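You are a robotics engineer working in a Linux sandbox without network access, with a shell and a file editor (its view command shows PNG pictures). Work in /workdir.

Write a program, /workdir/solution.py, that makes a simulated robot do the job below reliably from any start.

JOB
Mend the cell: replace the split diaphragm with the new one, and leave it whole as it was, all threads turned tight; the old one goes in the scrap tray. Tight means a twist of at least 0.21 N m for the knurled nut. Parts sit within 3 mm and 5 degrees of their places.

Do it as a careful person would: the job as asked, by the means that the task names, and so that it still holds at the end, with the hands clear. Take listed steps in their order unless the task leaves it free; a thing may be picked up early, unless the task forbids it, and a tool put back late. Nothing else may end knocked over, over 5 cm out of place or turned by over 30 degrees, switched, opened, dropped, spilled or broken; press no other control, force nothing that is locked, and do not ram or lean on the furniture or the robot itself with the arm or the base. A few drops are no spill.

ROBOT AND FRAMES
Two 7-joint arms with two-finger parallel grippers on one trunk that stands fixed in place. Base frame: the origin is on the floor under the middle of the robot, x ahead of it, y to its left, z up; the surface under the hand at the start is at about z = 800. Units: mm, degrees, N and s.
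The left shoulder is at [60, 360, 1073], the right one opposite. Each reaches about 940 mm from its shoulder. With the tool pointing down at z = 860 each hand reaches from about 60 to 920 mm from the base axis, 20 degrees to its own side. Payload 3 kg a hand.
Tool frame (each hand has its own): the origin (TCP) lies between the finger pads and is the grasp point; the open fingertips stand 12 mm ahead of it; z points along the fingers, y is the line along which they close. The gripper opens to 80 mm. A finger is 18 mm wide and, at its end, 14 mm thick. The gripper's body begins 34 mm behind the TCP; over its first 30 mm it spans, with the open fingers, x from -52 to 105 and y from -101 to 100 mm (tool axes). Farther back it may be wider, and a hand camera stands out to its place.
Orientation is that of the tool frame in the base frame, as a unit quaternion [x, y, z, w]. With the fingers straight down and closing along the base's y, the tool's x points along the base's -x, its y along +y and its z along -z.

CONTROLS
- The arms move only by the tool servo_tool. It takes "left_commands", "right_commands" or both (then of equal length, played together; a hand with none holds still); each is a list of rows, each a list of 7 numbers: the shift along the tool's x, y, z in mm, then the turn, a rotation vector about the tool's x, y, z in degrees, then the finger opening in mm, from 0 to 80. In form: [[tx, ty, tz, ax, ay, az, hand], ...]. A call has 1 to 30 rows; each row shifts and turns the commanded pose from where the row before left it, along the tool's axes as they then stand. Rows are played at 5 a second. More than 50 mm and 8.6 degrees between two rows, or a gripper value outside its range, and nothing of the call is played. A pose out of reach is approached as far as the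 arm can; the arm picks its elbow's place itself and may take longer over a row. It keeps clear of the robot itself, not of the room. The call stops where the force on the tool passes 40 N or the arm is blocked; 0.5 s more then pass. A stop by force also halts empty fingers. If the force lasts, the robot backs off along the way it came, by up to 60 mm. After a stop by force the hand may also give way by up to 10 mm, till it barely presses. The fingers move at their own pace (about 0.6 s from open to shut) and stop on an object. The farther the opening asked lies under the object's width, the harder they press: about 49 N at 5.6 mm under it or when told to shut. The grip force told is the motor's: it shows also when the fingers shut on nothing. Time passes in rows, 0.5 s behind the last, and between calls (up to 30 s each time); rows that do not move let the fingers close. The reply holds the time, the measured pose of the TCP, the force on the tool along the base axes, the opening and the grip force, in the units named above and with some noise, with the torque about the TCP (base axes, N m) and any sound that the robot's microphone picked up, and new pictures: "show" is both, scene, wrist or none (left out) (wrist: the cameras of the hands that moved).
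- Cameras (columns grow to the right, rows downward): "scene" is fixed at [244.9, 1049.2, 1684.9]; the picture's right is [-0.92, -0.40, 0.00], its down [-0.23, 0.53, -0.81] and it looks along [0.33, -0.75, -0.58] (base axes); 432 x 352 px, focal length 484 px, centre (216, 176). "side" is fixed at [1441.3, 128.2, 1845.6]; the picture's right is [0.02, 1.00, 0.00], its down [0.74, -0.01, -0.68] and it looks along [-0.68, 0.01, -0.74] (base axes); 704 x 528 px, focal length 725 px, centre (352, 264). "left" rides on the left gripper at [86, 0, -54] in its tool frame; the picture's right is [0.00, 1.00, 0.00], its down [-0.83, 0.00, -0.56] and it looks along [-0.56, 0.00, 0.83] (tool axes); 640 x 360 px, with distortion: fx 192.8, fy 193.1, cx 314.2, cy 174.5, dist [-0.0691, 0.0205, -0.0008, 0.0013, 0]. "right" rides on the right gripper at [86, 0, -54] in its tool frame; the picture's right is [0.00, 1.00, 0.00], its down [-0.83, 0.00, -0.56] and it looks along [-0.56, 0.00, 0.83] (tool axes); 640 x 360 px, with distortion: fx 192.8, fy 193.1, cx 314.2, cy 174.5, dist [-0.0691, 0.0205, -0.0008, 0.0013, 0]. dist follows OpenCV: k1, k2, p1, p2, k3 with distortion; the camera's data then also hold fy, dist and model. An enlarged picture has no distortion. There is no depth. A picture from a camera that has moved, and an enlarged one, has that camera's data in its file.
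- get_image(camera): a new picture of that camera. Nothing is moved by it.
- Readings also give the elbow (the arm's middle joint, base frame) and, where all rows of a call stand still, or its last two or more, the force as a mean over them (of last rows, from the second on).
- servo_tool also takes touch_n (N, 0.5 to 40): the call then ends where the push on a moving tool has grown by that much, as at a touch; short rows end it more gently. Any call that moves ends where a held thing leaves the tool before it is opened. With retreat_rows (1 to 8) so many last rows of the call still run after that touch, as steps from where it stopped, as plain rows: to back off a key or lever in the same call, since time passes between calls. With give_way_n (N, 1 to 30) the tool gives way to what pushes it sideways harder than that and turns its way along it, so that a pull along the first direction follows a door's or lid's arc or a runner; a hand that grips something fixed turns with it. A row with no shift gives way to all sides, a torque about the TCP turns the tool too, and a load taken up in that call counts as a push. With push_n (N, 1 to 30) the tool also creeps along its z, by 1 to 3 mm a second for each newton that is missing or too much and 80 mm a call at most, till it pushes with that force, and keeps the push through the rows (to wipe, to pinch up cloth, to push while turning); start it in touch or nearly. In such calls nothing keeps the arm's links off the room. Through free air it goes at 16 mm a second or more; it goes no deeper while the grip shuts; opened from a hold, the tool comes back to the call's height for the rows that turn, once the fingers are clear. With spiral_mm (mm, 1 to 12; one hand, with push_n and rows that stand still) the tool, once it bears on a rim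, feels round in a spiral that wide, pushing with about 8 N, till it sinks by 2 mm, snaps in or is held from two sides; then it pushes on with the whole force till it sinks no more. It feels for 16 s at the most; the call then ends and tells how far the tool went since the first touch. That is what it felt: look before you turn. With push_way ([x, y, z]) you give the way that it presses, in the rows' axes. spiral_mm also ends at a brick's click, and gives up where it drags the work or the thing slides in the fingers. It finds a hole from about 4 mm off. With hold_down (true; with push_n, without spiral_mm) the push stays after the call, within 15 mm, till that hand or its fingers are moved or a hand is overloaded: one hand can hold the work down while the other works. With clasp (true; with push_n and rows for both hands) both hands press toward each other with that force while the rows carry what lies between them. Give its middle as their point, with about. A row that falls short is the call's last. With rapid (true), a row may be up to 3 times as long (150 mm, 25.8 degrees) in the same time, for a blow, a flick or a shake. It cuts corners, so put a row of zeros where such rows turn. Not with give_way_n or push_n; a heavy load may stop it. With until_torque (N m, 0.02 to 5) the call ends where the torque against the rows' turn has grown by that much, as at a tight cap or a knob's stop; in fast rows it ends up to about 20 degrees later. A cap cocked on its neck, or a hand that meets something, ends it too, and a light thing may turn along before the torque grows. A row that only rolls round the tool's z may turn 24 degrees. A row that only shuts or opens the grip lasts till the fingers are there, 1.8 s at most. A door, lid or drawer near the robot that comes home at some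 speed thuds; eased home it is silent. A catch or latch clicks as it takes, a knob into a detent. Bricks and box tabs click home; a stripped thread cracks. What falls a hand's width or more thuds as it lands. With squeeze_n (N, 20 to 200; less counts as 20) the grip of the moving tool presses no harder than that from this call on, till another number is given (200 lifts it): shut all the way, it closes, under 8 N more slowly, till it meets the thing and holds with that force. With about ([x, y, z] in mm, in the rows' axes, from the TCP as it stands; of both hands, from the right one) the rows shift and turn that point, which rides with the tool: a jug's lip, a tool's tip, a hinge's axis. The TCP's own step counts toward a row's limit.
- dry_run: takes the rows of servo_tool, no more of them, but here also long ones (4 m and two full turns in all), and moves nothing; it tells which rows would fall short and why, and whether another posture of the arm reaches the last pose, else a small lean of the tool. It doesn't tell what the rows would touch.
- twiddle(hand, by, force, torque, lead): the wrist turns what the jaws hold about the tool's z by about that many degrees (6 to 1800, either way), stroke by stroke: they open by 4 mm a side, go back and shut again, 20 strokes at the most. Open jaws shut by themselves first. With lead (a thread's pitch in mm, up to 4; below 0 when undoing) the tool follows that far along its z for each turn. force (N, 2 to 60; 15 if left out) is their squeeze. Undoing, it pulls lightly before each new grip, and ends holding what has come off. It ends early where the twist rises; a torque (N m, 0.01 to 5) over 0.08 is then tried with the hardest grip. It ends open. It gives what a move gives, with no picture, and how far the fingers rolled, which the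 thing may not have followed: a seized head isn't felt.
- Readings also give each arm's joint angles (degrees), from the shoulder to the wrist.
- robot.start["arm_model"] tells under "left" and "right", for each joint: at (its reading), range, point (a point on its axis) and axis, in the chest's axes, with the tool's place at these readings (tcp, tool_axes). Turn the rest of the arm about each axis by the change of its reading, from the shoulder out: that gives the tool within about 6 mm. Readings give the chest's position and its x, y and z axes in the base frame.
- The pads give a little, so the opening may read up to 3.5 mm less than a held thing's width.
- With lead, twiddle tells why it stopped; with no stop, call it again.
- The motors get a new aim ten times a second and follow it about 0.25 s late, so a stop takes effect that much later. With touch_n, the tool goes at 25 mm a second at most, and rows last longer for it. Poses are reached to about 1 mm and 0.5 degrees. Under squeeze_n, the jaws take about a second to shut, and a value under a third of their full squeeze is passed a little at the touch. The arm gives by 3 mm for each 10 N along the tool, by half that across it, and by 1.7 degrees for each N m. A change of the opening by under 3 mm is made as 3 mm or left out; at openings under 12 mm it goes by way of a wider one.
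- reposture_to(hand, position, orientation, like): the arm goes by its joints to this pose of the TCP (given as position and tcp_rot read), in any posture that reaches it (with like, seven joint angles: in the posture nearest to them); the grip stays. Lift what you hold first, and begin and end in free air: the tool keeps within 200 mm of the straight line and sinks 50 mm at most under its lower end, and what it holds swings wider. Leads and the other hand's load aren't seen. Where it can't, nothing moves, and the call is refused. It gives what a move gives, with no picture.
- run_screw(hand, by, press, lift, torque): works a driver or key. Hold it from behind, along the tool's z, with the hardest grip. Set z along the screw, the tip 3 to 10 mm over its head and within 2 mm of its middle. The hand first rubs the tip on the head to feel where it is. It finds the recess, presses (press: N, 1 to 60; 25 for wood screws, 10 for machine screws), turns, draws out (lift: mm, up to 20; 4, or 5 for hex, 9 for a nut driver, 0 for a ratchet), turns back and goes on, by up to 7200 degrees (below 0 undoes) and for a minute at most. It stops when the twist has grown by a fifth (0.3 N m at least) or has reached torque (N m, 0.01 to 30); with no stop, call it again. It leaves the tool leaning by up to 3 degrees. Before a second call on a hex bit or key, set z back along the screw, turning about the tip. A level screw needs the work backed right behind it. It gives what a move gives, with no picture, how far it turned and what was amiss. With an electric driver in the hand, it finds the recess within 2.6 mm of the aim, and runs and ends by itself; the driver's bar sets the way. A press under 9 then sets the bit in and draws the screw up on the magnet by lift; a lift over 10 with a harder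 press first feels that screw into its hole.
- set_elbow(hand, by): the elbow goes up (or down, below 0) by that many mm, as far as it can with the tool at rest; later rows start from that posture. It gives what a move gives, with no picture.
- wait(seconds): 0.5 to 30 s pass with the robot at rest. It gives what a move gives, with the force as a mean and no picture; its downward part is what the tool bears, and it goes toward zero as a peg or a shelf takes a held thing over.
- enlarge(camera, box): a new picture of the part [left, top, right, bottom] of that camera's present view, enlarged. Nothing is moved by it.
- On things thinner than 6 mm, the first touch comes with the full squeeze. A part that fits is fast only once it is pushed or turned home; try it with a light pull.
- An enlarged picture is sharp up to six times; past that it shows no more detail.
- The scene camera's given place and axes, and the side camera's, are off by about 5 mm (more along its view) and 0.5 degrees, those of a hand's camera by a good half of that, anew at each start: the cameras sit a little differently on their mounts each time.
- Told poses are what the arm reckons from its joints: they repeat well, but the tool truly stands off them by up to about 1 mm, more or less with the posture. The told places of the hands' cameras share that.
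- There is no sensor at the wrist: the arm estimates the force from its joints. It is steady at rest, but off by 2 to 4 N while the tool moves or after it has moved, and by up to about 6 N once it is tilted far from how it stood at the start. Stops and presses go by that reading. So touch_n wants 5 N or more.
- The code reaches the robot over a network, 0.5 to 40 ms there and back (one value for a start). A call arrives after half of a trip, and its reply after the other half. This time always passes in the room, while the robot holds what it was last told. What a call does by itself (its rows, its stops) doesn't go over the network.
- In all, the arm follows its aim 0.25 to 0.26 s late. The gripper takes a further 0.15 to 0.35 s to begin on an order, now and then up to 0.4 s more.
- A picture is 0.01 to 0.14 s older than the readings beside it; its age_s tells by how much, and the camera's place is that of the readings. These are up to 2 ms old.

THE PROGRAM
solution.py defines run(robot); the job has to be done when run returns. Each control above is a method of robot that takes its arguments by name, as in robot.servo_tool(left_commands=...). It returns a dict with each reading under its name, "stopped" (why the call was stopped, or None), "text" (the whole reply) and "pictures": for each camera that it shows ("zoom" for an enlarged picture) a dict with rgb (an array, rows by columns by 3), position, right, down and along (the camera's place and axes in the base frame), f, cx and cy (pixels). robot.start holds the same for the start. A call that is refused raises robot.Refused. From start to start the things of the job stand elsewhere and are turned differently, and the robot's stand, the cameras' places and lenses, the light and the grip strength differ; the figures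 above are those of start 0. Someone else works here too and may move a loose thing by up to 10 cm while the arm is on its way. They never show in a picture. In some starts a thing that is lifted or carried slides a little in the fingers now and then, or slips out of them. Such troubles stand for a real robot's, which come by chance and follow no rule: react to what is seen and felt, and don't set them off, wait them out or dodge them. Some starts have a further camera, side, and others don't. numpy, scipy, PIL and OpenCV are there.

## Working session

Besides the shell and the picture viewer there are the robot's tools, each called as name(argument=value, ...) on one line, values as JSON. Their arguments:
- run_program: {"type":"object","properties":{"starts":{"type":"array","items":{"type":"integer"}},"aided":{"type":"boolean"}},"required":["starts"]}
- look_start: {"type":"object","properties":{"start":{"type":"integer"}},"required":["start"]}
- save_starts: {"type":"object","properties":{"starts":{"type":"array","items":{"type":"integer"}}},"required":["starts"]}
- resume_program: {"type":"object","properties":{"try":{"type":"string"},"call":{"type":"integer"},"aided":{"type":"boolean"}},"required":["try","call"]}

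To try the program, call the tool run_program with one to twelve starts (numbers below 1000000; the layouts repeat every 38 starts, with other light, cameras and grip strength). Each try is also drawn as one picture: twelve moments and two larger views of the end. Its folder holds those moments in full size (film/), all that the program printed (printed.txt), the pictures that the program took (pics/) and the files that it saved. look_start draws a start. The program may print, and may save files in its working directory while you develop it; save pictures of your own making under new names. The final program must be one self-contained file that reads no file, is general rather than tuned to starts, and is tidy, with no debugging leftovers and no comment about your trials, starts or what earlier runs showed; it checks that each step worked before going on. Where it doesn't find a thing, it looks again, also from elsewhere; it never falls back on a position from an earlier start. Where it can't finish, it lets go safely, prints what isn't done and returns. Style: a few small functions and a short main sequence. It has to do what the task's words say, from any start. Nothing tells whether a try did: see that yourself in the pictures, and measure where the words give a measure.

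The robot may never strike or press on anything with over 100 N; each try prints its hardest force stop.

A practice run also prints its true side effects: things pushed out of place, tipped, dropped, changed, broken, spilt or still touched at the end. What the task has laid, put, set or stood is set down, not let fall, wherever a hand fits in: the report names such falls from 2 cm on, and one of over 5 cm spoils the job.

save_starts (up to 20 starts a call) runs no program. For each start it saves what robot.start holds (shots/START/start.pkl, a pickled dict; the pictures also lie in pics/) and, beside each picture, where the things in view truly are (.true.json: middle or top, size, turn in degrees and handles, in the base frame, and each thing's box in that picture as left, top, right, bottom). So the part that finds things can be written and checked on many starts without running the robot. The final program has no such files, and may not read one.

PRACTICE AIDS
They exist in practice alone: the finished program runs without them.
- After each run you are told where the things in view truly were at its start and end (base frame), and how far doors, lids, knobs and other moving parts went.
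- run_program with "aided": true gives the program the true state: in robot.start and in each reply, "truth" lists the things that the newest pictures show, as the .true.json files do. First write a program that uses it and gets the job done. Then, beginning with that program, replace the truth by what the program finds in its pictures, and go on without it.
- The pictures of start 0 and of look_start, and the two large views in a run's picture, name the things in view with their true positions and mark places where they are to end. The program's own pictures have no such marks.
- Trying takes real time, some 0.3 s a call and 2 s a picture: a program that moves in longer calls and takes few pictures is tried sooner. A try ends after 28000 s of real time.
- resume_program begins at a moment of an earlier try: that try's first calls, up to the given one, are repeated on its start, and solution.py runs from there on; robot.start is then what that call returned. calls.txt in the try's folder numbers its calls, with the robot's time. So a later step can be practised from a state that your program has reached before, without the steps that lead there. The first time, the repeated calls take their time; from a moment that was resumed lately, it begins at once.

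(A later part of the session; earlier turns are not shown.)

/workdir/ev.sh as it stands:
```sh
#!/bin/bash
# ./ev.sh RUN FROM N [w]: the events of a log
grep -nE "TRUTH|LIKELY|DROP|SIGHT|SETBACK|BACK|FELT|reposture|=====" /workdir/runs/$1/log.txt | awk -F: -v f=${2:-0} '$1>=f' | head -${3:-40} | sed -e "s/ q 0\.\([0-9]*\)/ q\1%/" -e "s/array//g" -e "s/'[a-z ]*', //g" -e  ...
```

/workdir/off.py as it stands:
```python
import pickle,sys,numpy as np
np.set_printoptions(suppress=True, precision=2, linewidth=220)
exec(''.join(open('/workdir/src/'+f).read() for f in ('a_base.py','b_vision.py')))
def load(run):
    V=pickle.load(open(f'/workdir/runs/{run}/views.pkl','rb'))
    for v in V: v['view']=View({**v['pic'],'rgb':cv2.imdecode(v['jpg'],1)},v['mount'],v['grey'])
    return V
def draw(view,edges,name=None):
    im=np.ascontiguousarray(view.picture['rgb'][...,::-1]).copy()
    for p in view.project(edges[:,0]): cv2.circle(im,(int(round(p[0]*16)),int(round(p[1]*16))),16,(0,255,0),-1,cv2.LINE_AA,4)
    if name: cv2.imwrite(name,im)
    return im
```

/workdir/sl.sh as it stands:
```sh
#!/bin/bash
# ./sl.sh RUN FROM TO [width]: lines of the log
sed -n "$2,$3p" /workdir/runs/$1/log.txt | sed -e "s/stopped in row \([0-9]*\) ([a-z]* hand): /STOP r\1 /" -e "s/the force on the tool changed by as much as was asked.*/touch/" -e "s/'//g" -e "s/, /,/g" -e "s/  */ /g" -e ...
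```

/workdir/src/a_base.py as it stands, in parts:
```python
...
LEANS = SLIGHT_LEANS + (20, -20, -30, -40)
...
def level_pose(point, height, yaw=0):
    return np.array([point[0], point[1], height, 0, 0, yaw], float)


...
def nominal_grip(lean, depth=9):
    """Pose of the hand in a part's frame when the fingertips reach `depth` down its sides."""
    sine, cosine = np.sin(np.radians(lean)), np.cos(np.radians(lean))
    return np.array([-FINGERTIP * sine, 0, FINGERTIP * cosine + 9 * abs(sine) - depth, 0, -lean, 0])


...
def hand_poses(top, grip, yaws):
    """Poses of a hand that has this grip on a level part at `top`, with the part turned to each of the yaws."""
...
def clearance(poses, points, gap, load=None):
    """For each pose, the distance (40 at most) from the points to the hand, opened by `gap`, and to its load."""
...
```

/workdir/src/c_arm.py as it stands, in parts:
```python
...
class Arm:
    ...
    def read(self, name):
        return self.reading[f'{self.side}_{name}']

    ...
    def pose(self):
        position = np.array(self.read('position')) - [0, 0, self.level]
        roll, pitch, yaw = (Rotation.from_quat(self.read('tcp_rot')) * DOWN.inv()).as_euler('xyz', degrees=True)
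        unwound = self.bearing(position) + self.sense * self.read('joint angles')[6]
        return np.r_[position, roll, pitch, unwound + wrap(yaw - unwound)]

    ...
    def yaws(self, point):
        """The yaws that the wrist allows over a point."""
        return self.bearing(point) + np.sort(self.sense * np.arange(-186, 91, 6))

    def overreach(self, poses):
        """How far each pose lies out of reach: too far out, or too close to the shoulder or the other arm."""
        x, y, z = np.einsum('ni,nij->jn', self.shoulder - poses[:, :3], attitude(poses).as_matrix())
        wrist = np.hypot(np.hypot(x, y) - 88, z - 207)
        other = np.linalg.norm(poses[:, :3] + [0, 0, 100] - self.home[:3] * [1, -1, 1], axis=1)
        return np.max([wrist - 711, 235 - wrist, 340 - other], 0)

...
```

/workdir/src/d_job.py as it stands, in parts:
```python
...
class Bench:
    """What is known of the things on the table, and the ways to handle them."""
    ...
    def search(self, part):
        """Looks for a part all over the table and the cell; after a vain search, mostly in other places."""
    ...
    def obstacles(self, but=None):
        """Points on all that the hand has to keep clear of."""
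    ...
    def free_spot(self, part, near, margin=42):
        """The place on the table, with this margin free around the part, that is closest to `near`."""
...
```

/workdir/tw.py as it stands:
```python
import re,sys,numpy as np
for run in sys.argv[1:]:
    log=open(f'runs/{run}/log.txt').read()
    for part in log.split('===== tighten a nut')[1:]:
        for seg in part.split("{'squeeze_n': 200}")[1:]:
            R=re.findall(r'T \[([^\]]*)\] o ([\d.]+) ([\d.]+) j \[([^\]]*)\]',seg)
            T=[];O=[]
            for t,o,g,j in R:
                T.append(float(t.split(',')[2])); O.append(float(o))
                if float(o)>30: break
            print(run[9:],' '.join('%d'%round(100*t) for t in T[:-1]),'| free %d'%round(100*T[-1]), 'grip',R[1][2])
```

```bash
cd /workdir; grep -n "=====" runs/035_start22/log.txt | tail -5; ./ev.sh 035_start22 $(grep -n "===== lift the flange" runs/035_start22/log.txt | cut -d: -f1) 60 220
```

```text
170: 345.5 ===== lay the nut aside call 165
179: 358.0 ===== lift the flange off call 173
236: 457.2 ===== scrap the split diaphragm call 227
254: 490.8 ===== fit the new diaphragm call 246
278: 522.3 ===== fit the flange call 268
179: 358 ===== lift the flange off call 173
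182: 362 SIGHT #176 flange 1 near [643 76 879] -> OK mid [643 76 868] tilt [0 -156] yaw -2 q61% e11 [[656,77,869],0]
189: 372 DROP flange at [15 72 917]
192: 374 SETBACK the flange slipped out of the fingers
196: 379 TRUTH [[691,182,826],30]
197: 379 LIKELY #188 flange [[721,207,810],[587,291,810],[569,222,810]]
200: 385 SIGHT #192 flange 2 near [721 207 817] -> NONE mid [712 206 829] tilt [16 174] yaw 30 q13% e4 rival 41 2 []
203: 395 SIGHT #196 flange 2 near [587 291 817] -> NONE mid [587 298 812] tilt [11 91] yaw 40 q14% e4 rival 23 0 []
206: 405 SIGHT #200 flange 2 near [569 222 817] -> NONE mid [561 233 824] tilt [26 179] yaw -53 q14% e4 rival 13 3 []
208: 414 TRUTH [[691,182,826],30]
209: 414 LIKELY #202 flange [[668,199,810],[637,196,810],[757,235,810]]
213: 422 SIGHT #207 flange 2 near [668 199 817] -> OK mid [678 184 829] tilt [30 -128] yaw -12 q78% e21 rival 27 9 [[691,182,826],30]
216: 431 SIGHT #210 flange 1 near [681 188 838] -> OK mid [679 184 829] tilt [30 -128] yaw -11 q75% e14 [[691,182,826],30]
223: 443 DROP flange at [-213 -16 930]
226: 445 SETBACK the flange slipped out of the fingers
230: 450 TRUTH [[425,65,810],0]
231: 450 LIKELY #222 flange [[418,76,810],[500,-68,810],[377,102,810]]
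235: 457 SIGHT #227 flange 2 near [418 76 817] -> OK mid [424 78 810] tilt [0 -48] yaw -91 q84% e22 rival 27 0 [[425,65,810],0]
236: 457 ===== scrap the split diaphragm call 227
239: 467 SIGHT #230 split diaphragm 1 near [643 76 858] -> OK mid [643 76 852] tilt [0 -152] yaw -1 q86% e7 [[643,77,852],0]
247: 482 SIGHT #239 split diaphragm 1 near [670 -131 849] -> OK mid [671 -132 843] tilt [1 -160] yaw -21 q88% e7 [[671,-132,844],0]
252: 488 SIGHT #244 split diaphragm 1 near [670 -131 814] -> OK mid [670 -131 809] tilt [0 154] yaw -21 q89% e7 [[671,-131,809],0]
254: 490 ===== fit the new diaphragm call 246
257: 495 SIGHT #249 new diaphragm 1 near [505 -73 811] -> OK mid [505 -73 806] tilt [1 147] yaw 299 q91% e7 [[505,-74,805],0]
264: 507 SIGHT #256 new diaphragm 1 near [643 76 893] -> OK mid [643 77 886] tilt [1 -77] yaw -2 q88% e7 [[643,78,887],0]
270: 514 SIGHT #262 new diaphragm 1 near [643 76 858] -> OK mid [643 75 852] tilt [1 167] yaw -2 q88% e7 [[643,76,852],0]
276: 522 FELT [643 76 858] 0 [643 75 857 0 0 -1]
277: 522 SIGHT #268 new diaphragm 1 near [643 75 857] -> OK mid [643 75 852] tilt [1 165] yaw -2 q89% e7 [[643,76,852],0]
278: 522 ===== fit the flange call 268
281: 526 SIGHT #271 flange 1 near [424 78 820] -> OK mid [422 84 809] tilt [2 -90] yaw -98 q43% e8 [[425,65,810],0]
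282: 526 SETBACK the flange has moved
285: 529 SIGHT #274 flange 1 near [422 84 820] -> OK mid [424 78 810] tilt [0 123] yaw -91 q84% e16 [[425,65,810],0]
286: 529 SETBACK the flange has moved
289: 532 SIGHT #277 flange 1 near [424 78 821] -> OK mid [423 83 808] tilt [2 -76] yaw -97 q42% e8 [[425,65,810],0]
290: 532 SETBACK the flange has moved
293: 534 SIGHT #280 flange 1 near [422 83 819] -> OK mid [424 78 810] tilt [0 116] yaw -91 q84% e16 [[425,65,810],0]
294: 534 SETBACK the flange has moved
297: 537 SIGHT #283 flange 1 near [424 78 821] -> OK mid [423 83 808] tilt [2 -117] yaw -98 q46% e9 [[425,65,810],0]
298: 537 SETBACK the flange has moved
301: 540 SIGHT #286 flange 1 near [423 83 819] -> OK mid [424 78 810] tilt [0 117] yaw -91 q84% e16 [[425,65,810],0]
302: 540 SETBACK the flange has moved
305: 543 SIGHT #289 flange 1 near [424 78 821] -> NONE mid [424 83 808] tilt [0 -85] yaw -95 q36% e7 [[425,65,810],0]
306: 543 SETBACK the flange is not where it was expected
```

```bash
cd /workdir && ./ev.sh 035_start21 $(grep -n "===== fit the new" runs/035_start21/log.txt | cut -d: -f1) 60 220; python3 tw.py 035_start24 035_start28 | cut -c1-260
```

```text
252: 476 ===== fit the new diaphragm call 244
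256: 488 SIGHT #248 new diaphragm 1 near [489 69 811] -> OK mid [489 69 805] tilt [1 154] yaw 60 q92% e7 [[490,70,805],0]
263: 500 DROP new diaphragm at [0 0 928]
266: 501 SETBACK the new diaphragm slipped out of the fingers
270: 506 TRUTH [[665,78,857],14,[698,-143,809],0]
271: 506 LIKELY #260 new diaphragm [[662,78,860],[691,325,805],[635,49,860]]
274: 512 SIGHT #264 new diaphragm 2 near [662 78 862] -> OK mid [664 79 858] tilt [21 -63] yaw 329 q86% e11 rival 22 9 [[665,78,857],14]
277: 524 SIGHT #267 new diaphragm 1 near [663 81 863] -> OK mid [664 86 858] tilt [21 -63] yaw 329 q63% e5 [[665,78,857],14]
278: 524 SETBACK the new diaphragm has moved
282: 528 SIGHT #271 new diaphragm 1 near [663 88 864] -> OK mid [661 91 862] tilt [21 -62] yaw 329 q61% e5 [[665,78,857],14]
283: 528 SETBACK the new diaphragm has moved
287: 531 SIGHT #275 new diaphragm 1 near [660 93 867] -> OK mid [661 89 860] tilt [21 -61] yaw 329 q61% e5 [[665,78,857],14]
293: 540 SETBACK the new diaphragm slipped out of the fingers
298: 546 TRUTH [[663,77,857],15,[698,-143,809],0]
299: 546 LIKELY #285 new diaphragm [[659,76,860],[659,42,860],[692,63,860]]
303: 552 SIGHT #290 new diaphragm 2 near [659 76 862] -> OK mid [662 78 859] tilt [23 -57] yaw -62 q86% e11 rival 148 8 [[663,77,857],15]
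307: 566 SIGHT #294 new diaphragm 1 near [661 80 864] -> OK mid [658 89 862] tilt [23 -57] yaw -62 q61% e4 [[663,77,857],15]
308: 566 SETBACK the new diaphragm has moved
312: 569 SIGHT #298 new diaphragm 1 near [657 91 867] -> OK mid [658 89 861] tilt [22 -57] yaw -62 q58% e4 [[663,77,857],15]
318: 576 SETBACK the fingers missed the new diaphragm
323: 583 TRUTH [[663,76,857],15,[698,-143,809],0]
324: 583 LIKELY #308 new diaphragm [[659,76,860],[670,40,860],[635,48,860]]
328: 589 SIGHT #313 new diaphragm 2 near [659 76 862] -> OK mid [662 78 859] tilt [23 -57] yaw -22 q84% e11 rival 165 8 [[663,76,857],15]
332: 602 SIGHT #317 new diaphragm 1 near [661 80 864] -> OK mid [658 88 861] tilt [23 -56] yaw -22 q61% e5 [[663,76,857],15]
333: 602 SETBACK the new diaphragm has moved
24 -17 -12 -23 -13 -1 -3 10 16 32 40 30 23 18 17 12 -1 -5 -13 -27 -32 -12 10 19 22 9 2 1 -5 -8 -17 -20 -37 -15 8 32 17 12 9 -1 -6 -18 -24 -21 -42 -24 1 26 18 9 0 -15 -16 -14 -16 -23 -27 -18 6 24 19 21 18 20 14 8 3 -4 | free -27 grip 32.5
24 -21 20 11 1 3 -7 -24 -26 -28 -3 17 29 24 1 14 5 -5 -15 -7 -11 -18 1 24 35 20 23 14 8 4 -9 -3 -19 -29 -9 22 40 39 24 25 6 4 9 -5 -5 -13 4 27 50 37 40 31 19 14 4 4 -5 -5 -4 19 38 | free -9 grip 31.5
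24 -1 5 8 -3 -2 -12 -29 -25 -9 25 27 13 28 13 15 12 0 -8 -3 -21 -22 -37 -5 22 33 22 18 17 14 -6 -5 -15 -16 -22 10 26 46 36 24 18 7 1 6 -1 -7 -9 5 15 48 24 25 7 10 -9 -6 -10 -15 -27 -7 12 35 35 17 20 17 10 -9 | free -19 grip 34.9
24 -27 36 31 23 5 12 9 2 2 -12 -13 6 25 37 30 7 21 15 7 -3 -10 -19 -34 -9 21 43 30 26 14 22 12 6 -1 -2 -14 -9 18 32 27 17 18 9 -10 -1 -9 -14 -26 -14 6 29 28 12 24 7 1 12 1 -3 -7 -9 9 22 33 29 18 13 -9 | free -30 grip 39.0
24 -43 14 23 8 17 26 18 5 -1 -9 -19 -31 -11 12 27 6 14 7 7 1 1 -12 -17 -23 -14 5 32 20 12 10 8 -2 -5 -23 -24 -34 -12 13 30 35 34 27 28 15 6 15 -1 -5 -12 7 15 38 27 14 4 -1 -1 -13 -10 -23 -27 -4 2 28 21 19 8 | free -27 grip 38.2
24 -27 -4 8 26 16 18 13 10 11 -8 -3 -13 -16 1 25 36 17 12 11 5 -12 -18 -14 -23 -26 -8 15 31 29 21 25 17 16 5 -2 -6 -19 -10 22 30 36 35 14 15 12 3 3 -11 -19 -25 7 18 28 21 13 7 -5 -8 -9 -21 -28 -15 13 33 18 32 14 | free -20 grip 38.2
24 -32 -9 9 32 33 28 21 0 -8 -13 -20 -17 -20 -29 -4 4 18 16 -17 5 3 -1 -7 -14 -21 -21 -7 17 24 26 12 19 14 8 6 -1 -7 -19 -2 19 38 35 26 19 17 9 1 -3 -9 -26 -6 14 28 16 6 15 7 5 -11 -13 -19 -31 -25 -2 26 19 4 | free -29 grip 37.7
24 -24 -21 -15 9 33 16 25 18 12 12 1 -5 -14 -45 -30 -6 18 22 -1 12 16 3 -14 -18 -22 -28 -20 7 27 27 29 24 12 6 3 -11 -11 -24 -23 0 25 30 28 23 17 9 10 2 -5 -17 -23 -1 7 22 18 21 15 5 6 -2 -20 -22 -30 -7 19 25 20 | free -28 grip 37.8
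24 -14 -11 -33 1 25 41 18 25 21 3 11 -13 1 -3 -19 -9 19 35 31 22 6 17 3 -7 -13 -17 -39 -14 11 29 34 32 25 15 14 19 0 -1 -9 -1 17 34 22 15 5 -2 -12 -13 -8 -21 -29 -17 10 34 26 25 28 20 16 1 -8 -16 -19 -6 15 34 | free -19 grip 31.6
24 -8 6 -9 -5 -4 -9 -18 -3 18 31 37 19 23 21 2 8 7 2 -4 -12 -12 14 23 32 34 38 35 13 15 13 7 -6 -12 -5 5 28 32 20 23 19 9 2 -10 -11 -12 -21 1 20 33 | free -21 grip 35.1
28 11 19 24 46 56 60 67 56 57 59 39 23 39 31 36 10 2 27 54 63 | free 11 grip 40.8
28 28 26 20 14 14 9 43 48 54 68 63 41 47 63 50 45 29 31 11 11 14 51 64 55 38 31 39 34 20 14 0 4 17 40 50 61 50 46 26 23 20 30 19 7 3 33 50 60 53 32 50 47 33 38 2 2 6 28 46 48 60 46 50 37 40 16 18 | free 3 grip 37.6
28 31 52 55 52 30 19 25 7 12 16 37 63 62 47 41 37 30 33 24 27 7 13 46 55 57 31 46 49 | free 11 grip 42.3
28 28 54 42 58 22 30 24 15 -1 36 56 69 65 47 | free -2 grip 41.9
```

```bash
cd /workdir && cat vw2.py; ./sl.sh 035_start22 278 290 200; ./sl.sh 035_start21 274 296 200; python3 vw2.py 035_start22:271 035_start22:274 035_start21:264 035_start21:267 035_start21:271 035_start21:294
```

```text
# python3 vw2.py RUN:n RUN:n ... : montage of saved views, plain
exec(open('/workdir/off.py').read())
ims=[]; cache={}
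for a in sys.argv[1:]:
    run,n=a.split(':')
    if run not in cache: cache={run:load(run)}
    for v in cache[run]:
        if v['n']==int(n):
            im=cv2.resize(np.ascontiguousarray(v['view'].picture['rgb'][...,::-1]),(640,360)); cv2.putText(im,a,(5,20),0,0.6,(0,255,255),2); ims.append(im)
c=min(len(ims),2 if len(ims)<5 else 3)
while len(ims)%c: ims.append(ims[0]*0)
cv2.imwrite('/tmp/m.png',np.vstack([np.hstack(ims[i:i+c]) for i in range(0,len(ims),c)]))
 522.3 ===== fit the flange call 268
 525.3 #269 l 11 {rapid: True} p [424.2,78.1,884.4] F [-0.6,0.1,1.5] o 0.0 27.5 j [18,5,19,145,-3,30,-52] 
 526.4 #270 l 1 {} p [424.1,78.0,884.3] F [-0.4,0.2,1.5] o 62.5 0.0 j [18,5,19,145,-3,30,-52] 
 526.4 SIGHT #271 flange 1 near [424.73 78.31 820.55] -> OK mid [422.7 84.07 809.56] tilt [ 2. -90.] yaw -98 q43% e8 [(clamp fla,[425.0,65.0,810.0],0)]
 526.4 SETBACK the flange has moved
 528.5 #272 l 6 {} p [422.9,84.5,883.3] F [0.8,-1.0,0.4] o 62.5 0.0 j [18,4,19,146,-3,30,-58] 
 529.2 #273 l 1 {} p [422.9,84.4,883.3] F [0.8,-1.1,0.7] o 62.5 0.1 j [18,4,19,146,-3,30,-58] 
 529.2 SIGHT #274 flange 1 near [422.7 84.38 820.06] -> OK mid [424.56 78.42 810.66] tilt [ 0. 123.] yaw -91 q84% e16 [(clamp fla,[425.0,65.0,810.0],0)]
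 529.2 SETBACK the flange has moved
 531.4 #275 l 6 {} p [424.7,78.7,884.4] F [-1.2,1.0,0.4] o 62.5 0.0 j [18,5,19,145,-3,30,-52] 
 532.1 #276 l 1 {} p [424.7,78.7,884.4] F [-1.0,1.1,0.3] o 62.5 0.0 j [18,5,19,145,-3,30,-52] 
 532.1 SIGHT #277 flange 1 near [424.58 78.4 821.16] -> OK mid [423.02 83.24 808.76] tilt [ 2. -76.] yaw -97 q42% e8 [(clamp fla,[425.0,65.0,810.0],0)]
 532.1 SETBACK the flange has moved
 512.8 SIGHT #264 new diaphragm 2 near [662.6 78. 862. ] -> OK mid [664.74 79.71 858.7 ] tilt [ 21. -63.] yaw 329 q86% e11 rival 22 9.3 [(new diaph,[665.0,78.0,857.0],14)]
 523.5 #265 l 10 {} p [663.2,82.5,928.1] F [-0.6,0.1,0.3] o 80.0 0.1 j [0,26,24,113,6,28,-47] 
 524.7 #266 l 1 {} p [663.1,82.5,927.9] F [0.4,0.0,0.7] o 68.0 0.1 j [0,26,24,113,6,28,-48] 
 524.7 SIGHT #267 new diaphragm 1 near [663.84 81.51 863.82] -> OK mid [664.07 86.49 858.96] tilt [ 21. -63.] yaw 329 q63% e5 [(new diaph,[665.0,78.0,857.0],14)]
 524.7 SETBACK the new diaphragm has moved
 525.7 #268 set_elbow l p [663.1,82.5,928.0] F [0.6,0.0,0.5] j [0,26,24,113,6,28,-48]
 527.4 #269 l 6 {} p [662.8,89.6,928.7] F [0.1,-0.5,0.6] o 68.0 0.1 j [0,25,24,114,7,28,-48] 
 528.1 #270 l 1 {} p [662.8,89.6,928.7] F [0.2,-0.5,0.7] o 68.0 0.1 j [0,25,24,114,7,28,-48] 
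 528.1 SIGHT #271 new diaphragm 1 near [663.16 88.26 864.09] -> OK mid [661.57 91.32 862.05] tilt [ 21. -62.] yaw 329 q61% e5 [(new diaph,[665.0,78.0,857.0],14)]
 528.1 SETBACK the new diaphragm has moved
 529.1 #272 set_elbow l p [662.8,89.5,928.7] F [0.2,-0.4,0.6] j [0,25,24,114,7,28,-48]
 530.9 #273 l 6 {} p [659.7,94.9,932.2] F [-0.7,0.3,1.5] o 68.0 0.0 j [-1,24,24,115,7,28,-48] 
 531.6 #274 l 1 {} p [659.7,94.9,932.2] F [-0.7,0.3,1.3] o 68.0 0.1 j [-1,24,24,115,7,28,-48] 
 531.6 SIGHT #275 new diaphragm 1 near [660.64 93.07 867.19] -> OK mid [661.78 89.34 860.85] tilt [ 21. -61.] yaw 329 q61% e5 [(new diaph,[665.0,78.0,857.0],14)]
 534.5 #276 l 11 {touch_n: 8} p [659.8,92.1,882.7] F [-0.2,0.9,1.1] o 68.0 0.0 j [1,30,23,115,6,22,-48] 
 535.6 #277 l 3 {touch_n: 8} p [659.9,92.6,875.1] F [-0.3,1.0,0.6] o 68.0 0.1 j [1,31,23,115,6,21,-48] 
 536.5 #278 l 2 {touch_n: 8} p [660.2,92.1,870.9] F [-0.5,-0.6,0.1] o 68.0 0.1 j [1,31,22,115,5,21,-48] 
 537.6 #279 l 1 {squeeze_n: 45} p [660.7,92.6,871.4] F [1.0,0.2,1.1] o 45.2 1.2 j [1,31,22,115,5,21,-48] 
 540.0 #280 l 9 {touch_n: 20} p [660.3,92.4,905.2] F [-0.7,0.2,0.1] o 45.0 0.1 j [0,27,24,115,6,25,-47] 
 540.0 SETBACK the new diaphragm slipped out of the fingers
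 541.1 #281 l 1 {} p [660.3,92.4,905.2] F [-0.8,0.2,0.1] o 80.0 0.2 j [0,27,24,115,6,25,-47] 
 541.8 #282 r 1 {} p [380.1,-503.4,1130.3] F [-0.2,-3.1,-0.7] o 80.0 0.1 j [-1,-40,-19,145,-13,74,-12] 
 542.7 #283 set_elbow l p [660.3,92.4,905.2] F [-0.7,0.1,0.2] j [0,27,24,115,6,25,-47]
```

View /tmp/m.png

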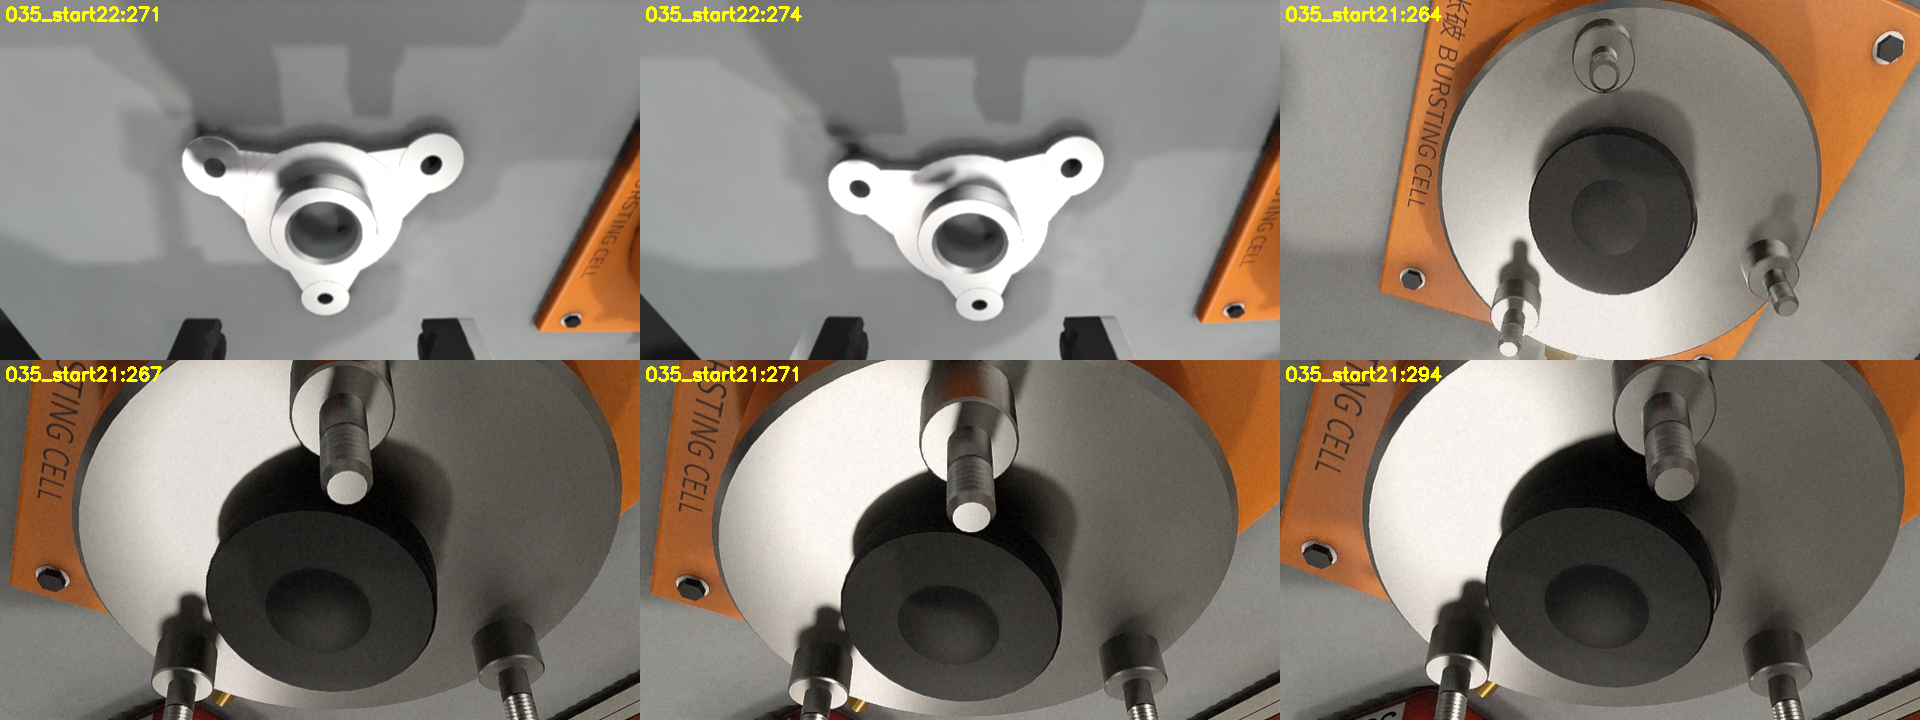

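```bash
cd /workdir && cat off.py; cat reg2.py | head -40; nproc; grep -n "def match" -A16 src/b_vision.py | head -5
```

```text
import pickle,sys,numpy as np
np.set_printoptions(suppress=True, precision=2, linewidth=220)
exec(''.join(open('/workdir/src/'+f).read() for f in ('a_base.py','b_vision.py')))
def load(run):
    V=pickle.load(open(f'/workdir/runs/{run}/views.pkl','rb'))
    for v in V: v['view']=View({**v['pic'],'rgb':cv2.imdecode(v['jpg'],1)},v['mount'],v['grey'])
    return V
def draw(view,edges,name=None):
    im=np.ascontiguousarray(view.picture['rgb'][...,::-1]).copy()
    for p in view.project(edges[:,0]): cv2.circle(im,(int(round(p[0]*16)),int(round(p[1]*16))),16,(0,255,0),-1,cv2.LINE_AA,4)
    if name: cv2.imwrite(name,im)
    return im
# python3 reg2.py 'glob' name-part : replays sightings and compares with the truth
exec(open('/workdir/off.py').read())
import glob,os,collections,re
def mk(name): return {'nut':make_nut(),'flange':make_flange()}.get(name) or make_diaphragm(name,BLACK)
_refine=refine; R=[]
def refine(*a):
    r=_refine(*a); R.append(r); return r
G=collections.defaultdict(list)
for run in sorted(glob.glob('runs/'+sys.argv[1])):
    run=os.path.basename(run); V={v['n']:v for v in load(run)}
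    for v in V.values():
        for name,ns,guesses,a,k,r,best in v['sights']:
            if sys.argv[2] not in name: continue
            part=mk(name); R.clear()
            if len(ns)==2: guesses=tumbled(part,level_pose(guesses[0],middle_of(part,guesses[0])[2]+4,guesses[0][5]))
            p=sight([V[n]['view'] for n in ns],part,guesses,*a,**k); q,ag=max(R,key=lambda r:r[1].sum()/np.sqrt(len(r[1])))
            tr=[np.array(t['centre']) for t in v['truth'] or [] if 'centre' in t and name.split()[0] in t['name'] and np.linalg.norm(np.array(t['centre'])-guesses[0][:3])<25]
            kind='search' if len(ns)==2 else 'hand' if len(a)>1 else 'confirm'
            c=tr[0] if tr else np.full(3,np.nan)
            G[name,kind,bool(tr)].append(np.r_[best[1],ag.mean(),middle_of(part,best[0])-c,middle_of(part,q)-c,tilt_of(best[0])[0],tilt_of(q)[0]])
            if tr and (ag.mean()<0.6 or np.abs(middle_of(part,q)-c).max()>1.8) or not tr and ag.mean()>0.4: print(run,ns,name,kind,G[name,kind,bool(tr)][-1])
for k in sorted(G):
    g=np.array(G[k]); print(k,len(g),'q old',np.percentile(g[:,0],[0,50,100]),'new',np.percentile(g[:,1],[0,50,100]),'\n    rms old',np.sqrt((g[:,2:5]**2).mean(0)),'new',np.sqrt((g[:,5:8]**2).mean(0)),'tilt',g[:,8:].mean(0),g[:,8:].max(0))
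2
125:def match(views, part, guess, half, oval):
126-    """Slides a part about a guess, with two views also up and down: the best score within `half`, and its pose."""
127-    middle, step = middle_of(part, guess), part.width / 48
128-    points, results = grid(middle, half + 0.7 * part.width, step), []
129-    outside = apart(points, middle) > half
```

```bash
cd /workdir && ./ev.sh 035_start25 $(grep -n "===== scrap" runs/035_start25/log.txt | cut -d: -f1) 30 200; ./ev.sh 035_start31 $(grep -n "===== scrap" runs/035_start31/log.txt | cut -d: -f1) 16 200; grep "leaflet" runs/035_start25/log.txt
```

```text
200: 384 ===== scrap the split diaphragm call 191
203: 392 SIGHT #194 split diaphragm 1 near [690 174 858] -> OK mid [690 174 852] tilt [1 167] yaw -2 q84% e7 [[690,175,852],0]
210: 402 DROP split diaphragm at [-0 -0 920]
213: 404 SETBACK the split diaphragm slipped out of the fingers
217: 409 TRUTH [[541,-110,805],0,[671,180,857],14]
218: 409 LIKELY #206 split diaphragm [[668,180,860],[629,242,805],[750,239,805]]
221: 414 SIGHT #210 split diaphragm 2 near [668 180 862] -> OK mid [671 180 857] tilt [9 -29] yaw -4 q88% e10 rival 166 8 [[671,180,857],14]
224: 426 SIGHT #213 split diaphragm 1 near [670 180 863] -> OK mid [672 180 857] tilt [9 -28] yaw -4 q77% e6 [[671,180,857],14]
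231: 437 DROP split diaphragm at [-15 -39 990]
234: 439 SETBACK the split diaphragm slipped out of the fingers
238: 444 TRUTH [[541,-110,805],0,[803,132,805],0]
239: 444 LIKELY #225 split diaphragm [[803,132,805],[749,132,860],[633,240,805]]
242: 451 SIGHT #229 split diaphragm 2 near [803 132 807] -> OK mid [802 132 806] tilt [1 158] yaw 206 q89% e10 rival 176 7 [[803,132,805],0]
243: 451 SETBACK there is no room to draw the split diaphragm out
247: 466 TRUTH [[541,-110,805],0,[803,132,805],0]
248: 466 LIKELY #233 split diaphragm [[803,132,805],[761,137,860],[629,245,805]]
251: 472 SIGHT #237 split diaphragm 2 near [803 132 807] -> OK mid [803 132 806] tilt [1 146] yaw 206 q90% e11 rival 168 7 [[803,132,805],0]
252: 472 SETBACK there is no room to draw the split diaphragm out
256: 488 TRUTH [[541,-110,805],0,[803,132,805],0]
257: 488 LIKELY #241 split diaphragm [[803,132,805],[761,137,860],[630,248,805]]
260: 494 SIGHT #245 split diaphragm 2 near [803 132 807] -> OK mid [803 132 805] tilt [1 137] yaw 386 q91% e11 rival 173 8 [[803,132,805],0]
261: 494 SETBACK there is no room to draw the split diaphragm out
266: 510 TRUTH [[541,-110,805],0,[803,132,805],0]
267: 510 LIKELY #250 split diaphragm [[803,132,805],[761,137,860],[752,236,805]]
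270: 516 SIGHT #254 split diaphragm 2 near [803 132 807] -> OK mid [803 132 806] tilt [1 148] yaw 506 q91% e11 rival 174 8 [[803,132,805],0]
271: 516 SETBACK there is no room to draw the split diaphragm out
275: 532 TRUTH [[541,-110,805],0,[803,132,805],0]
276: 532 LIKELY #258 split diaphragm [[803,132,805],[761,137,860],[630,248,805]]
279: 538 SIGHT #262 split diaphragm 2 near [803 132 807] -> OK mid [803 132 805] tilt [1 155] yaw 506 q90% e11 rival 166 8 [[803,132,805],0]
280: 538 SETBACK there is no room to draw the split diaphragm out
226: 428 ===== scrap the split diaphragm call 217
230: 445 SIGHT #221 split diaphragm 1 near [626 -20 858] -> OK mid [626 -20 852] tilt [1 -131] yaw -5 q92% e7 [[627,-21,852],0]
237: 456 DROP split diaphragm at [-8 -21 989]
240: 458 SETBACK the split diaphragm slipped out of the fingers
246: 470 TRUTH [[681,-168,805],0,[627,-21,852],0]
247: 470 LIKELY #235 split diaphragm [[620,-20,860],[572,48,805],[691,40,805]]
251: 477 SIGHT #240 split diaphragm 2 near [620 -20 862] -> OK mid [626 -20 852] tilt [1 27] yaw 351 q90% e11 rival 151 8 [[627,-21,852],0]
256: 498 SIGHT #245 split diaphragm 1 near [626 -20 858] -> OK mid [626 -20 852] tilt [1 -111] yaw 351 q89% e7 [[627,-21,852],0]
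263: 510 DROP split diaphragm at [-25 -67 990]
266: 512 SETBACK the split diaphragm slipped out of the fingers
271: 523 TRUTH [[681,-168,805],0,[105,-105,745],180]
272: 523 LIKELY #258 split diaphragm [[571,48,805],[559,21,860],[689,39,805]]
276: 531 SIGHT #263 split diaphragm 2 near [571 48 807] -> NONE mid [556 43 825] tilt [105 174] yaw 177 q35% e6 rival 179 4 []
280: 546 SIGHT #268 split diaphragm 2 near [559 21 862] -> NONE mid [581 15 863] tilt [87 139] yaw 143 q40% e7 rival 87 5 []
284: 561 SIGHT #273 split diaphragm 2 near [689 39 807] -> NONE mid [668 37 838] tilt [125 -134] yaw 215 q23% e4 rival 125 3 []
287: 574 TRUTH [[681,-168,805],0,[105,-105,745],180]
  64.3 tray [689.02 -48.91 830.     0.     0.    53.97] leaflet [843.48 182.14 800.     0.     0.   -12.  ] new [ 540.9  -110.08  810.82    0.48   -0.27  298.25] level 0.7000000000000455
```

```bash
cd /workdir && cat > /tmp/st.py <<'EOF'
import glob,re,numpy as np
n=0
for f in sorted(glob.glob('runs/*/log.txt')):
    s=open(f).read(); L=s.split('\n')
    m=re.search(r' tray \[([^\]]*)\]',s)
    if m and 'scrap' in s:
        t=np.array(m.group(1).split(),float)[:2]
        k=re.findall(r'split diaphragm 1 near \[ *([-\d.]+) +([-\d.]+) +814',s)
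        if k and np.linalg.norm(np.array(k[-1],float)-t)>6: print('TRAY',f,t,k[-1])
    if 'DROP' in s: continue
    n+= 'tighten' in s
    for i,l in enumerate(L):
        if 'SETBACK' in l and ('slipped' in l or 'moved' in l or 'expected' in l):
            p=re.search(r'#\d+ (\w \d+ \{.*?\}) p (\[.*?\])',L[i-1]); st=[x for x in L[:i] if '=====' in x][-1]
            print(f[5:-8],st[12:34],'|',l[19:50],p.groups() if p else '')
print(n)
EOF
python3 /tmp/st.py | cut -c1-170
```

```text
011_start12  scrap the split diaph | split diaphragm is not where it 
013_start0  screw a nut on call 2 | nut slipped out of the fingers ("l 9 {'touch_n': 32}", '[782.4, 151.4, 927.1]')
013_start12  fit the new diaphragm | new diaphragm slipped out of th ("l 10 {'touch_n': 25}", '[631.6, 66.6, 864.5]')
013_start23  screw a nut on call 2 | nut slipped out of the fingers ("l 9 {'touch_n': 32}", '[677.1, 230.6, 922.0]')
015_start0  screw a nut on call 2 | nut is not where it was expecte 
016_start2  fit the new diaphragm | new diaphragm is not where it w 
016_start2  screw a nut on call 3 | nut slipped out of the fingers ("l 9 {'touch_n': 20}", '[597.3, 363.9, 849.2]')
016_start9  fit the new diaphragm | new diaphragm slipped out of th ('l 14 {}', '[714.1, 39.5, 931.3]')
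018_start46  scrap the split diaph | split diaphragm slipped out of  ('r 16 {}', '[611.9, -136.9, 990.4]')
018_start50  fit the new diaphragm | new diaphragm slipped out of th ("l 3 {'touch_n': 8}", '[632.6, 67.3, 875.4]')
018_start65  fit the new diaphragm | new diaphragm slipped out of th ('r 14 {}', '[497.9, -2.0, 851.1]')
018_start65  fit the new diaphragm | new diaphragm is not where it w 
018_start65  fit the new diaphragm | new diaphragm is not where it w 
018_start65  fit the new diaphragm | new diaphragm is not where it w 
018_start65  fit the new diaphragm | new diaphragm is not where it w 
018_start70  undo a nut call 120 | nut slipped out of the fingers ("l 6 {'touch_n': 10}", '[718.5, 60.7, 917.2]')
018_start70  lay the nut aside cal | nut slipped out of the fingers ("l 12 {'rapid': True}", '[581.9, 250.0, 854.6]')
018_start70  lift the flange off c | flange slipped out of the finge ('l 11 {}', '[752.7, 288.6, 918.0]')
018_start70  fit the new diaphragm | new diaphragm slipped out of th ('l 14 {}', '[742.0, 109.3, 897.9]')
018_start71  fit the new diaphragm | new diaphragm slipped out of th ("l 9 {'touch_n': 20}", '[767.6, 152.1, 849.8]')
018_start74  fit the new diaphragm | new diaphragm slipped out of th ("l 3 {'touch_n': 8}", '[657.3, 10.9, 877.5]')
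018_start74  screw a nut on call 2 | nut slipped out of the fingers ("l 12 {'rapid': True}", '[679.1, 46.2, 932.9]')
018_start74  screw a nut on call 2 | nut is not where it was expecte 
018_start74  screw a nut on call 2 | nut slipped out of the fingers ('l 12 {}', '[712.2, 14.3, 893.9]')
018_start74  screw a nut on call 2 | nut is not where it was expecte 
018_start76  lay the nut aside cal | nut slipped out of the fingers ("l 11 {'rapid': True}", '[589.2, 254.8, 855.4]')
020_start46  lay the nut aside cal | nut slipped out of the fingers ("l 14 {'rapid': True}", '[591.3, 329.6, 910.2]')
020_start65  fit the new diaphragm | new diaphragm is not where it w 
020_start67  fit the new diaphragm | new diaphragm is not where it w 
020_start70  fit the new diaphragm | new diaphragm is not where it w 
020_start74  fit the new diaphragm | new diaphragm is not where it w 
020_start85  fit the new diaphragm | new diaphragm is not where it w 
025_start9  back call 65 | new diaphragm slipped out of th ('l 20 {}', '[499.0, -0.7, 982.7]')
027_start382  lay the nut aside cal | nut slipped out of the fingers ("l 14 {'rapid': True}", '[651.2, 317.6, 917.8]')
027_start388  fit the new diaphragm | new diaphragm slipped out of th ('l 14 {}', '[736.0, 87.2, 930.1]')
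027_start388  fit the new diaphragm | new diaphragm slipped out of th ('l 22 {}', '[763.5, 32.9, 958.2]')
027_start400  fit the new diaphragm | new diaphragm slipped out of th ("l 7 {'touch_n': 32}", '[749.6, 233.0, 891.8]')
027_start400  fit the new diaphragm | new diaphragm slipped out of th ("l 11 {'touch_n': 25}", '[747.7, 233.1, 857.2]')
027_start400  screw a nut on call 3 | nut slipped out of the fingers ("l 16 {'rapid': True}", '[647.2, 372.2, 921.5]')
031_start400  fit the new B 6 | new diaphragm slipped out of th ("l 10 {'touch_n': 8}", '[747.5, 233.2, 863.8]')
031_start400  fit the new A3 2 | new diaphragm slipped out of th ("l 9 {'touch_n': 20}", '[608.3, 231.9, 849.2]')
031_start400  fit the new A3 2 | new diaphragm slipped out of th ("l 9 {'touch_n': 20}", '[609.4, 232.8, 849.3]')
031_start400  fit the new A3 5 | new diaphragm slipped out of th ('l 15 {}', '[748.2, 231.9, 930.1]')
031_start400  fit the new A3 5 | new diaphragm slipped out of th ('l 23 {}', '[748.1, 232.2, 897.2]')
032_start400  fit the new C 3 | new diaphragm slipped out of th ("l 9 {'touch_n': 20}", '[608.0, 232.8, 849.2]')
034_start771  screw a nut on call 3 | nut slipped out of the fingers ("l 9 {'touch_n': 20}", '[707.9, 252.7, 855.7]')
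034_start771  screw a nut on call 3 | nut is not where it was expecte 
034_start775  lay the nut aside cal | nut slipped out of the fingers ("l 17 {'rapid': True}", '[630.7, 163.0, 929.7]')
034_start776  lift the flange off c | flange slipped out of the finge ("l 9 {'touch_n': 20}", '[661.8, 140.9, 918.2]')
034_start776  fit the flange call 2 | flange slipped out of the finge ("l 9 {'touch_n': 20}", '[692.1, 390.2, 855.9]')
034_start777  screw a nut on call 2 | nut slipped out of the fingers ("l 9 {'touch_n': 20}", '[675.8, 409.2, 859.5]')
034_start778  screw a nut on call 2 | nut slipped out of the fingers ("l 15 {'rapid': True}", '[591.2, 359.5, 917.1]')
44
```

```bash
cd /workdir && cat > st.py <<'EOF'
import pickle,numpy as np
np.set_printoptions(suppress=True, precision=1, linewidth=200)
exec(''.join(open('/workdir/src/'+f).read() for f in ('a_base.py','b_vision.py','c_arm.py','d_job.py')))
def bench_at(run,n):
    R=pickle.load(open(f'/workdir/runs/{run}/state_{n}.pkl','rb'))
    class Rb: start=R['start']
    for p in Rb.start['pictures'].values(): p['rgb']=cv2.imdecode(p['rgb'],1)
    b=Bench(Rb); vars(b).update(R['bench'])
    for p,(p.pose,p.lost) in zip(b.parts,R['parts']): pass
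    for a,d in zip(b.arms,R['arms']): vars(a).update(d); a.load=None if d['load'] is None else b.parts[d['load']]
    return b
EOF
cat > /tmp/t.py <<'EOF'
exec(open('/workdir/st.py').read())
b=bench_at('035_start25',191); p=b.old; p.pose=level_pose((803,132),811)
print([a.shoulder for a in b.arms], b.cell, b.leaflet)
for arm in b.arms:
  for lean in LEANS:
    g=nominal_grip(lean); y=arm.yaws(p.pose); P=hand_poses(p.pose,g,y); c=clearance(P,b.obstacles(but=p),65); o=arm.overreach(P)
    print(arm.side,lean,'best clear',c.max().round(1),'min over',o.min().round(),'best clear in reach',c[o<0].max(initial=-1).round(1))
print(b.free_spot(p,p.pose[:2],30))
EOF
python3 /tmp/t.py
```

```text
[array([  59.9,  359.8, 1073. ]), array([  59.9, -360.2, 1073. ])] [690.6 174.8 886.    0.    0.   -1.8] [843.5 182.1 800.    0.    0.  -12. ]
left 0 best clear 2.0 min over -20.0 best clear in reach 2.0
left 6 best clear 0.7 min over -41.0 best clear in reach 0.7
left -6 best clear 2.7 min over -41.0 best clear in reach 0.0
left 12 best clear 0.0 min over -61.0 best clear in reach 0.0
left -12 best clear 0.0 min over -61.0 best clear in reach 0.0
left 20 best clear 0.0 min over -85.0 best clear in reach 0.0
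left -20 best clear 0.0 min over -85.0 best clear in reach 0.0
left -30 best clear 0.0 min over -107.0 best clear in reach 0.0
left -40 best clear 0.0 min over -121.0 best clear in reach 0.0
right 0 best clear 2.0 min over 94.0 best clear in reach -1.0
right 6 best clear 0.4 min over 72.0 best clear in reach -1.0
right -6 best clear 3.8 min over 72.0 best clear in reach -1.0
right 12 best clear 0.0 min over 52.0 best clear in reach -1.0
right -12 best clear 0.0 min over 52.0 best clear in reach -1.0
right 20 best clear 0.0 min over 29.0 best clear in reach -1.0
right -20 best clear 0.0 min over 29.0 best clear in reach -1.0
right -30 best clear 0.0 min over 5.0 best clear in reach -1.0
right -40 best clear 0.0 min over -11.0 best clear in reach 0.0
[813. 312. 811.   0.   0.   0.]
```

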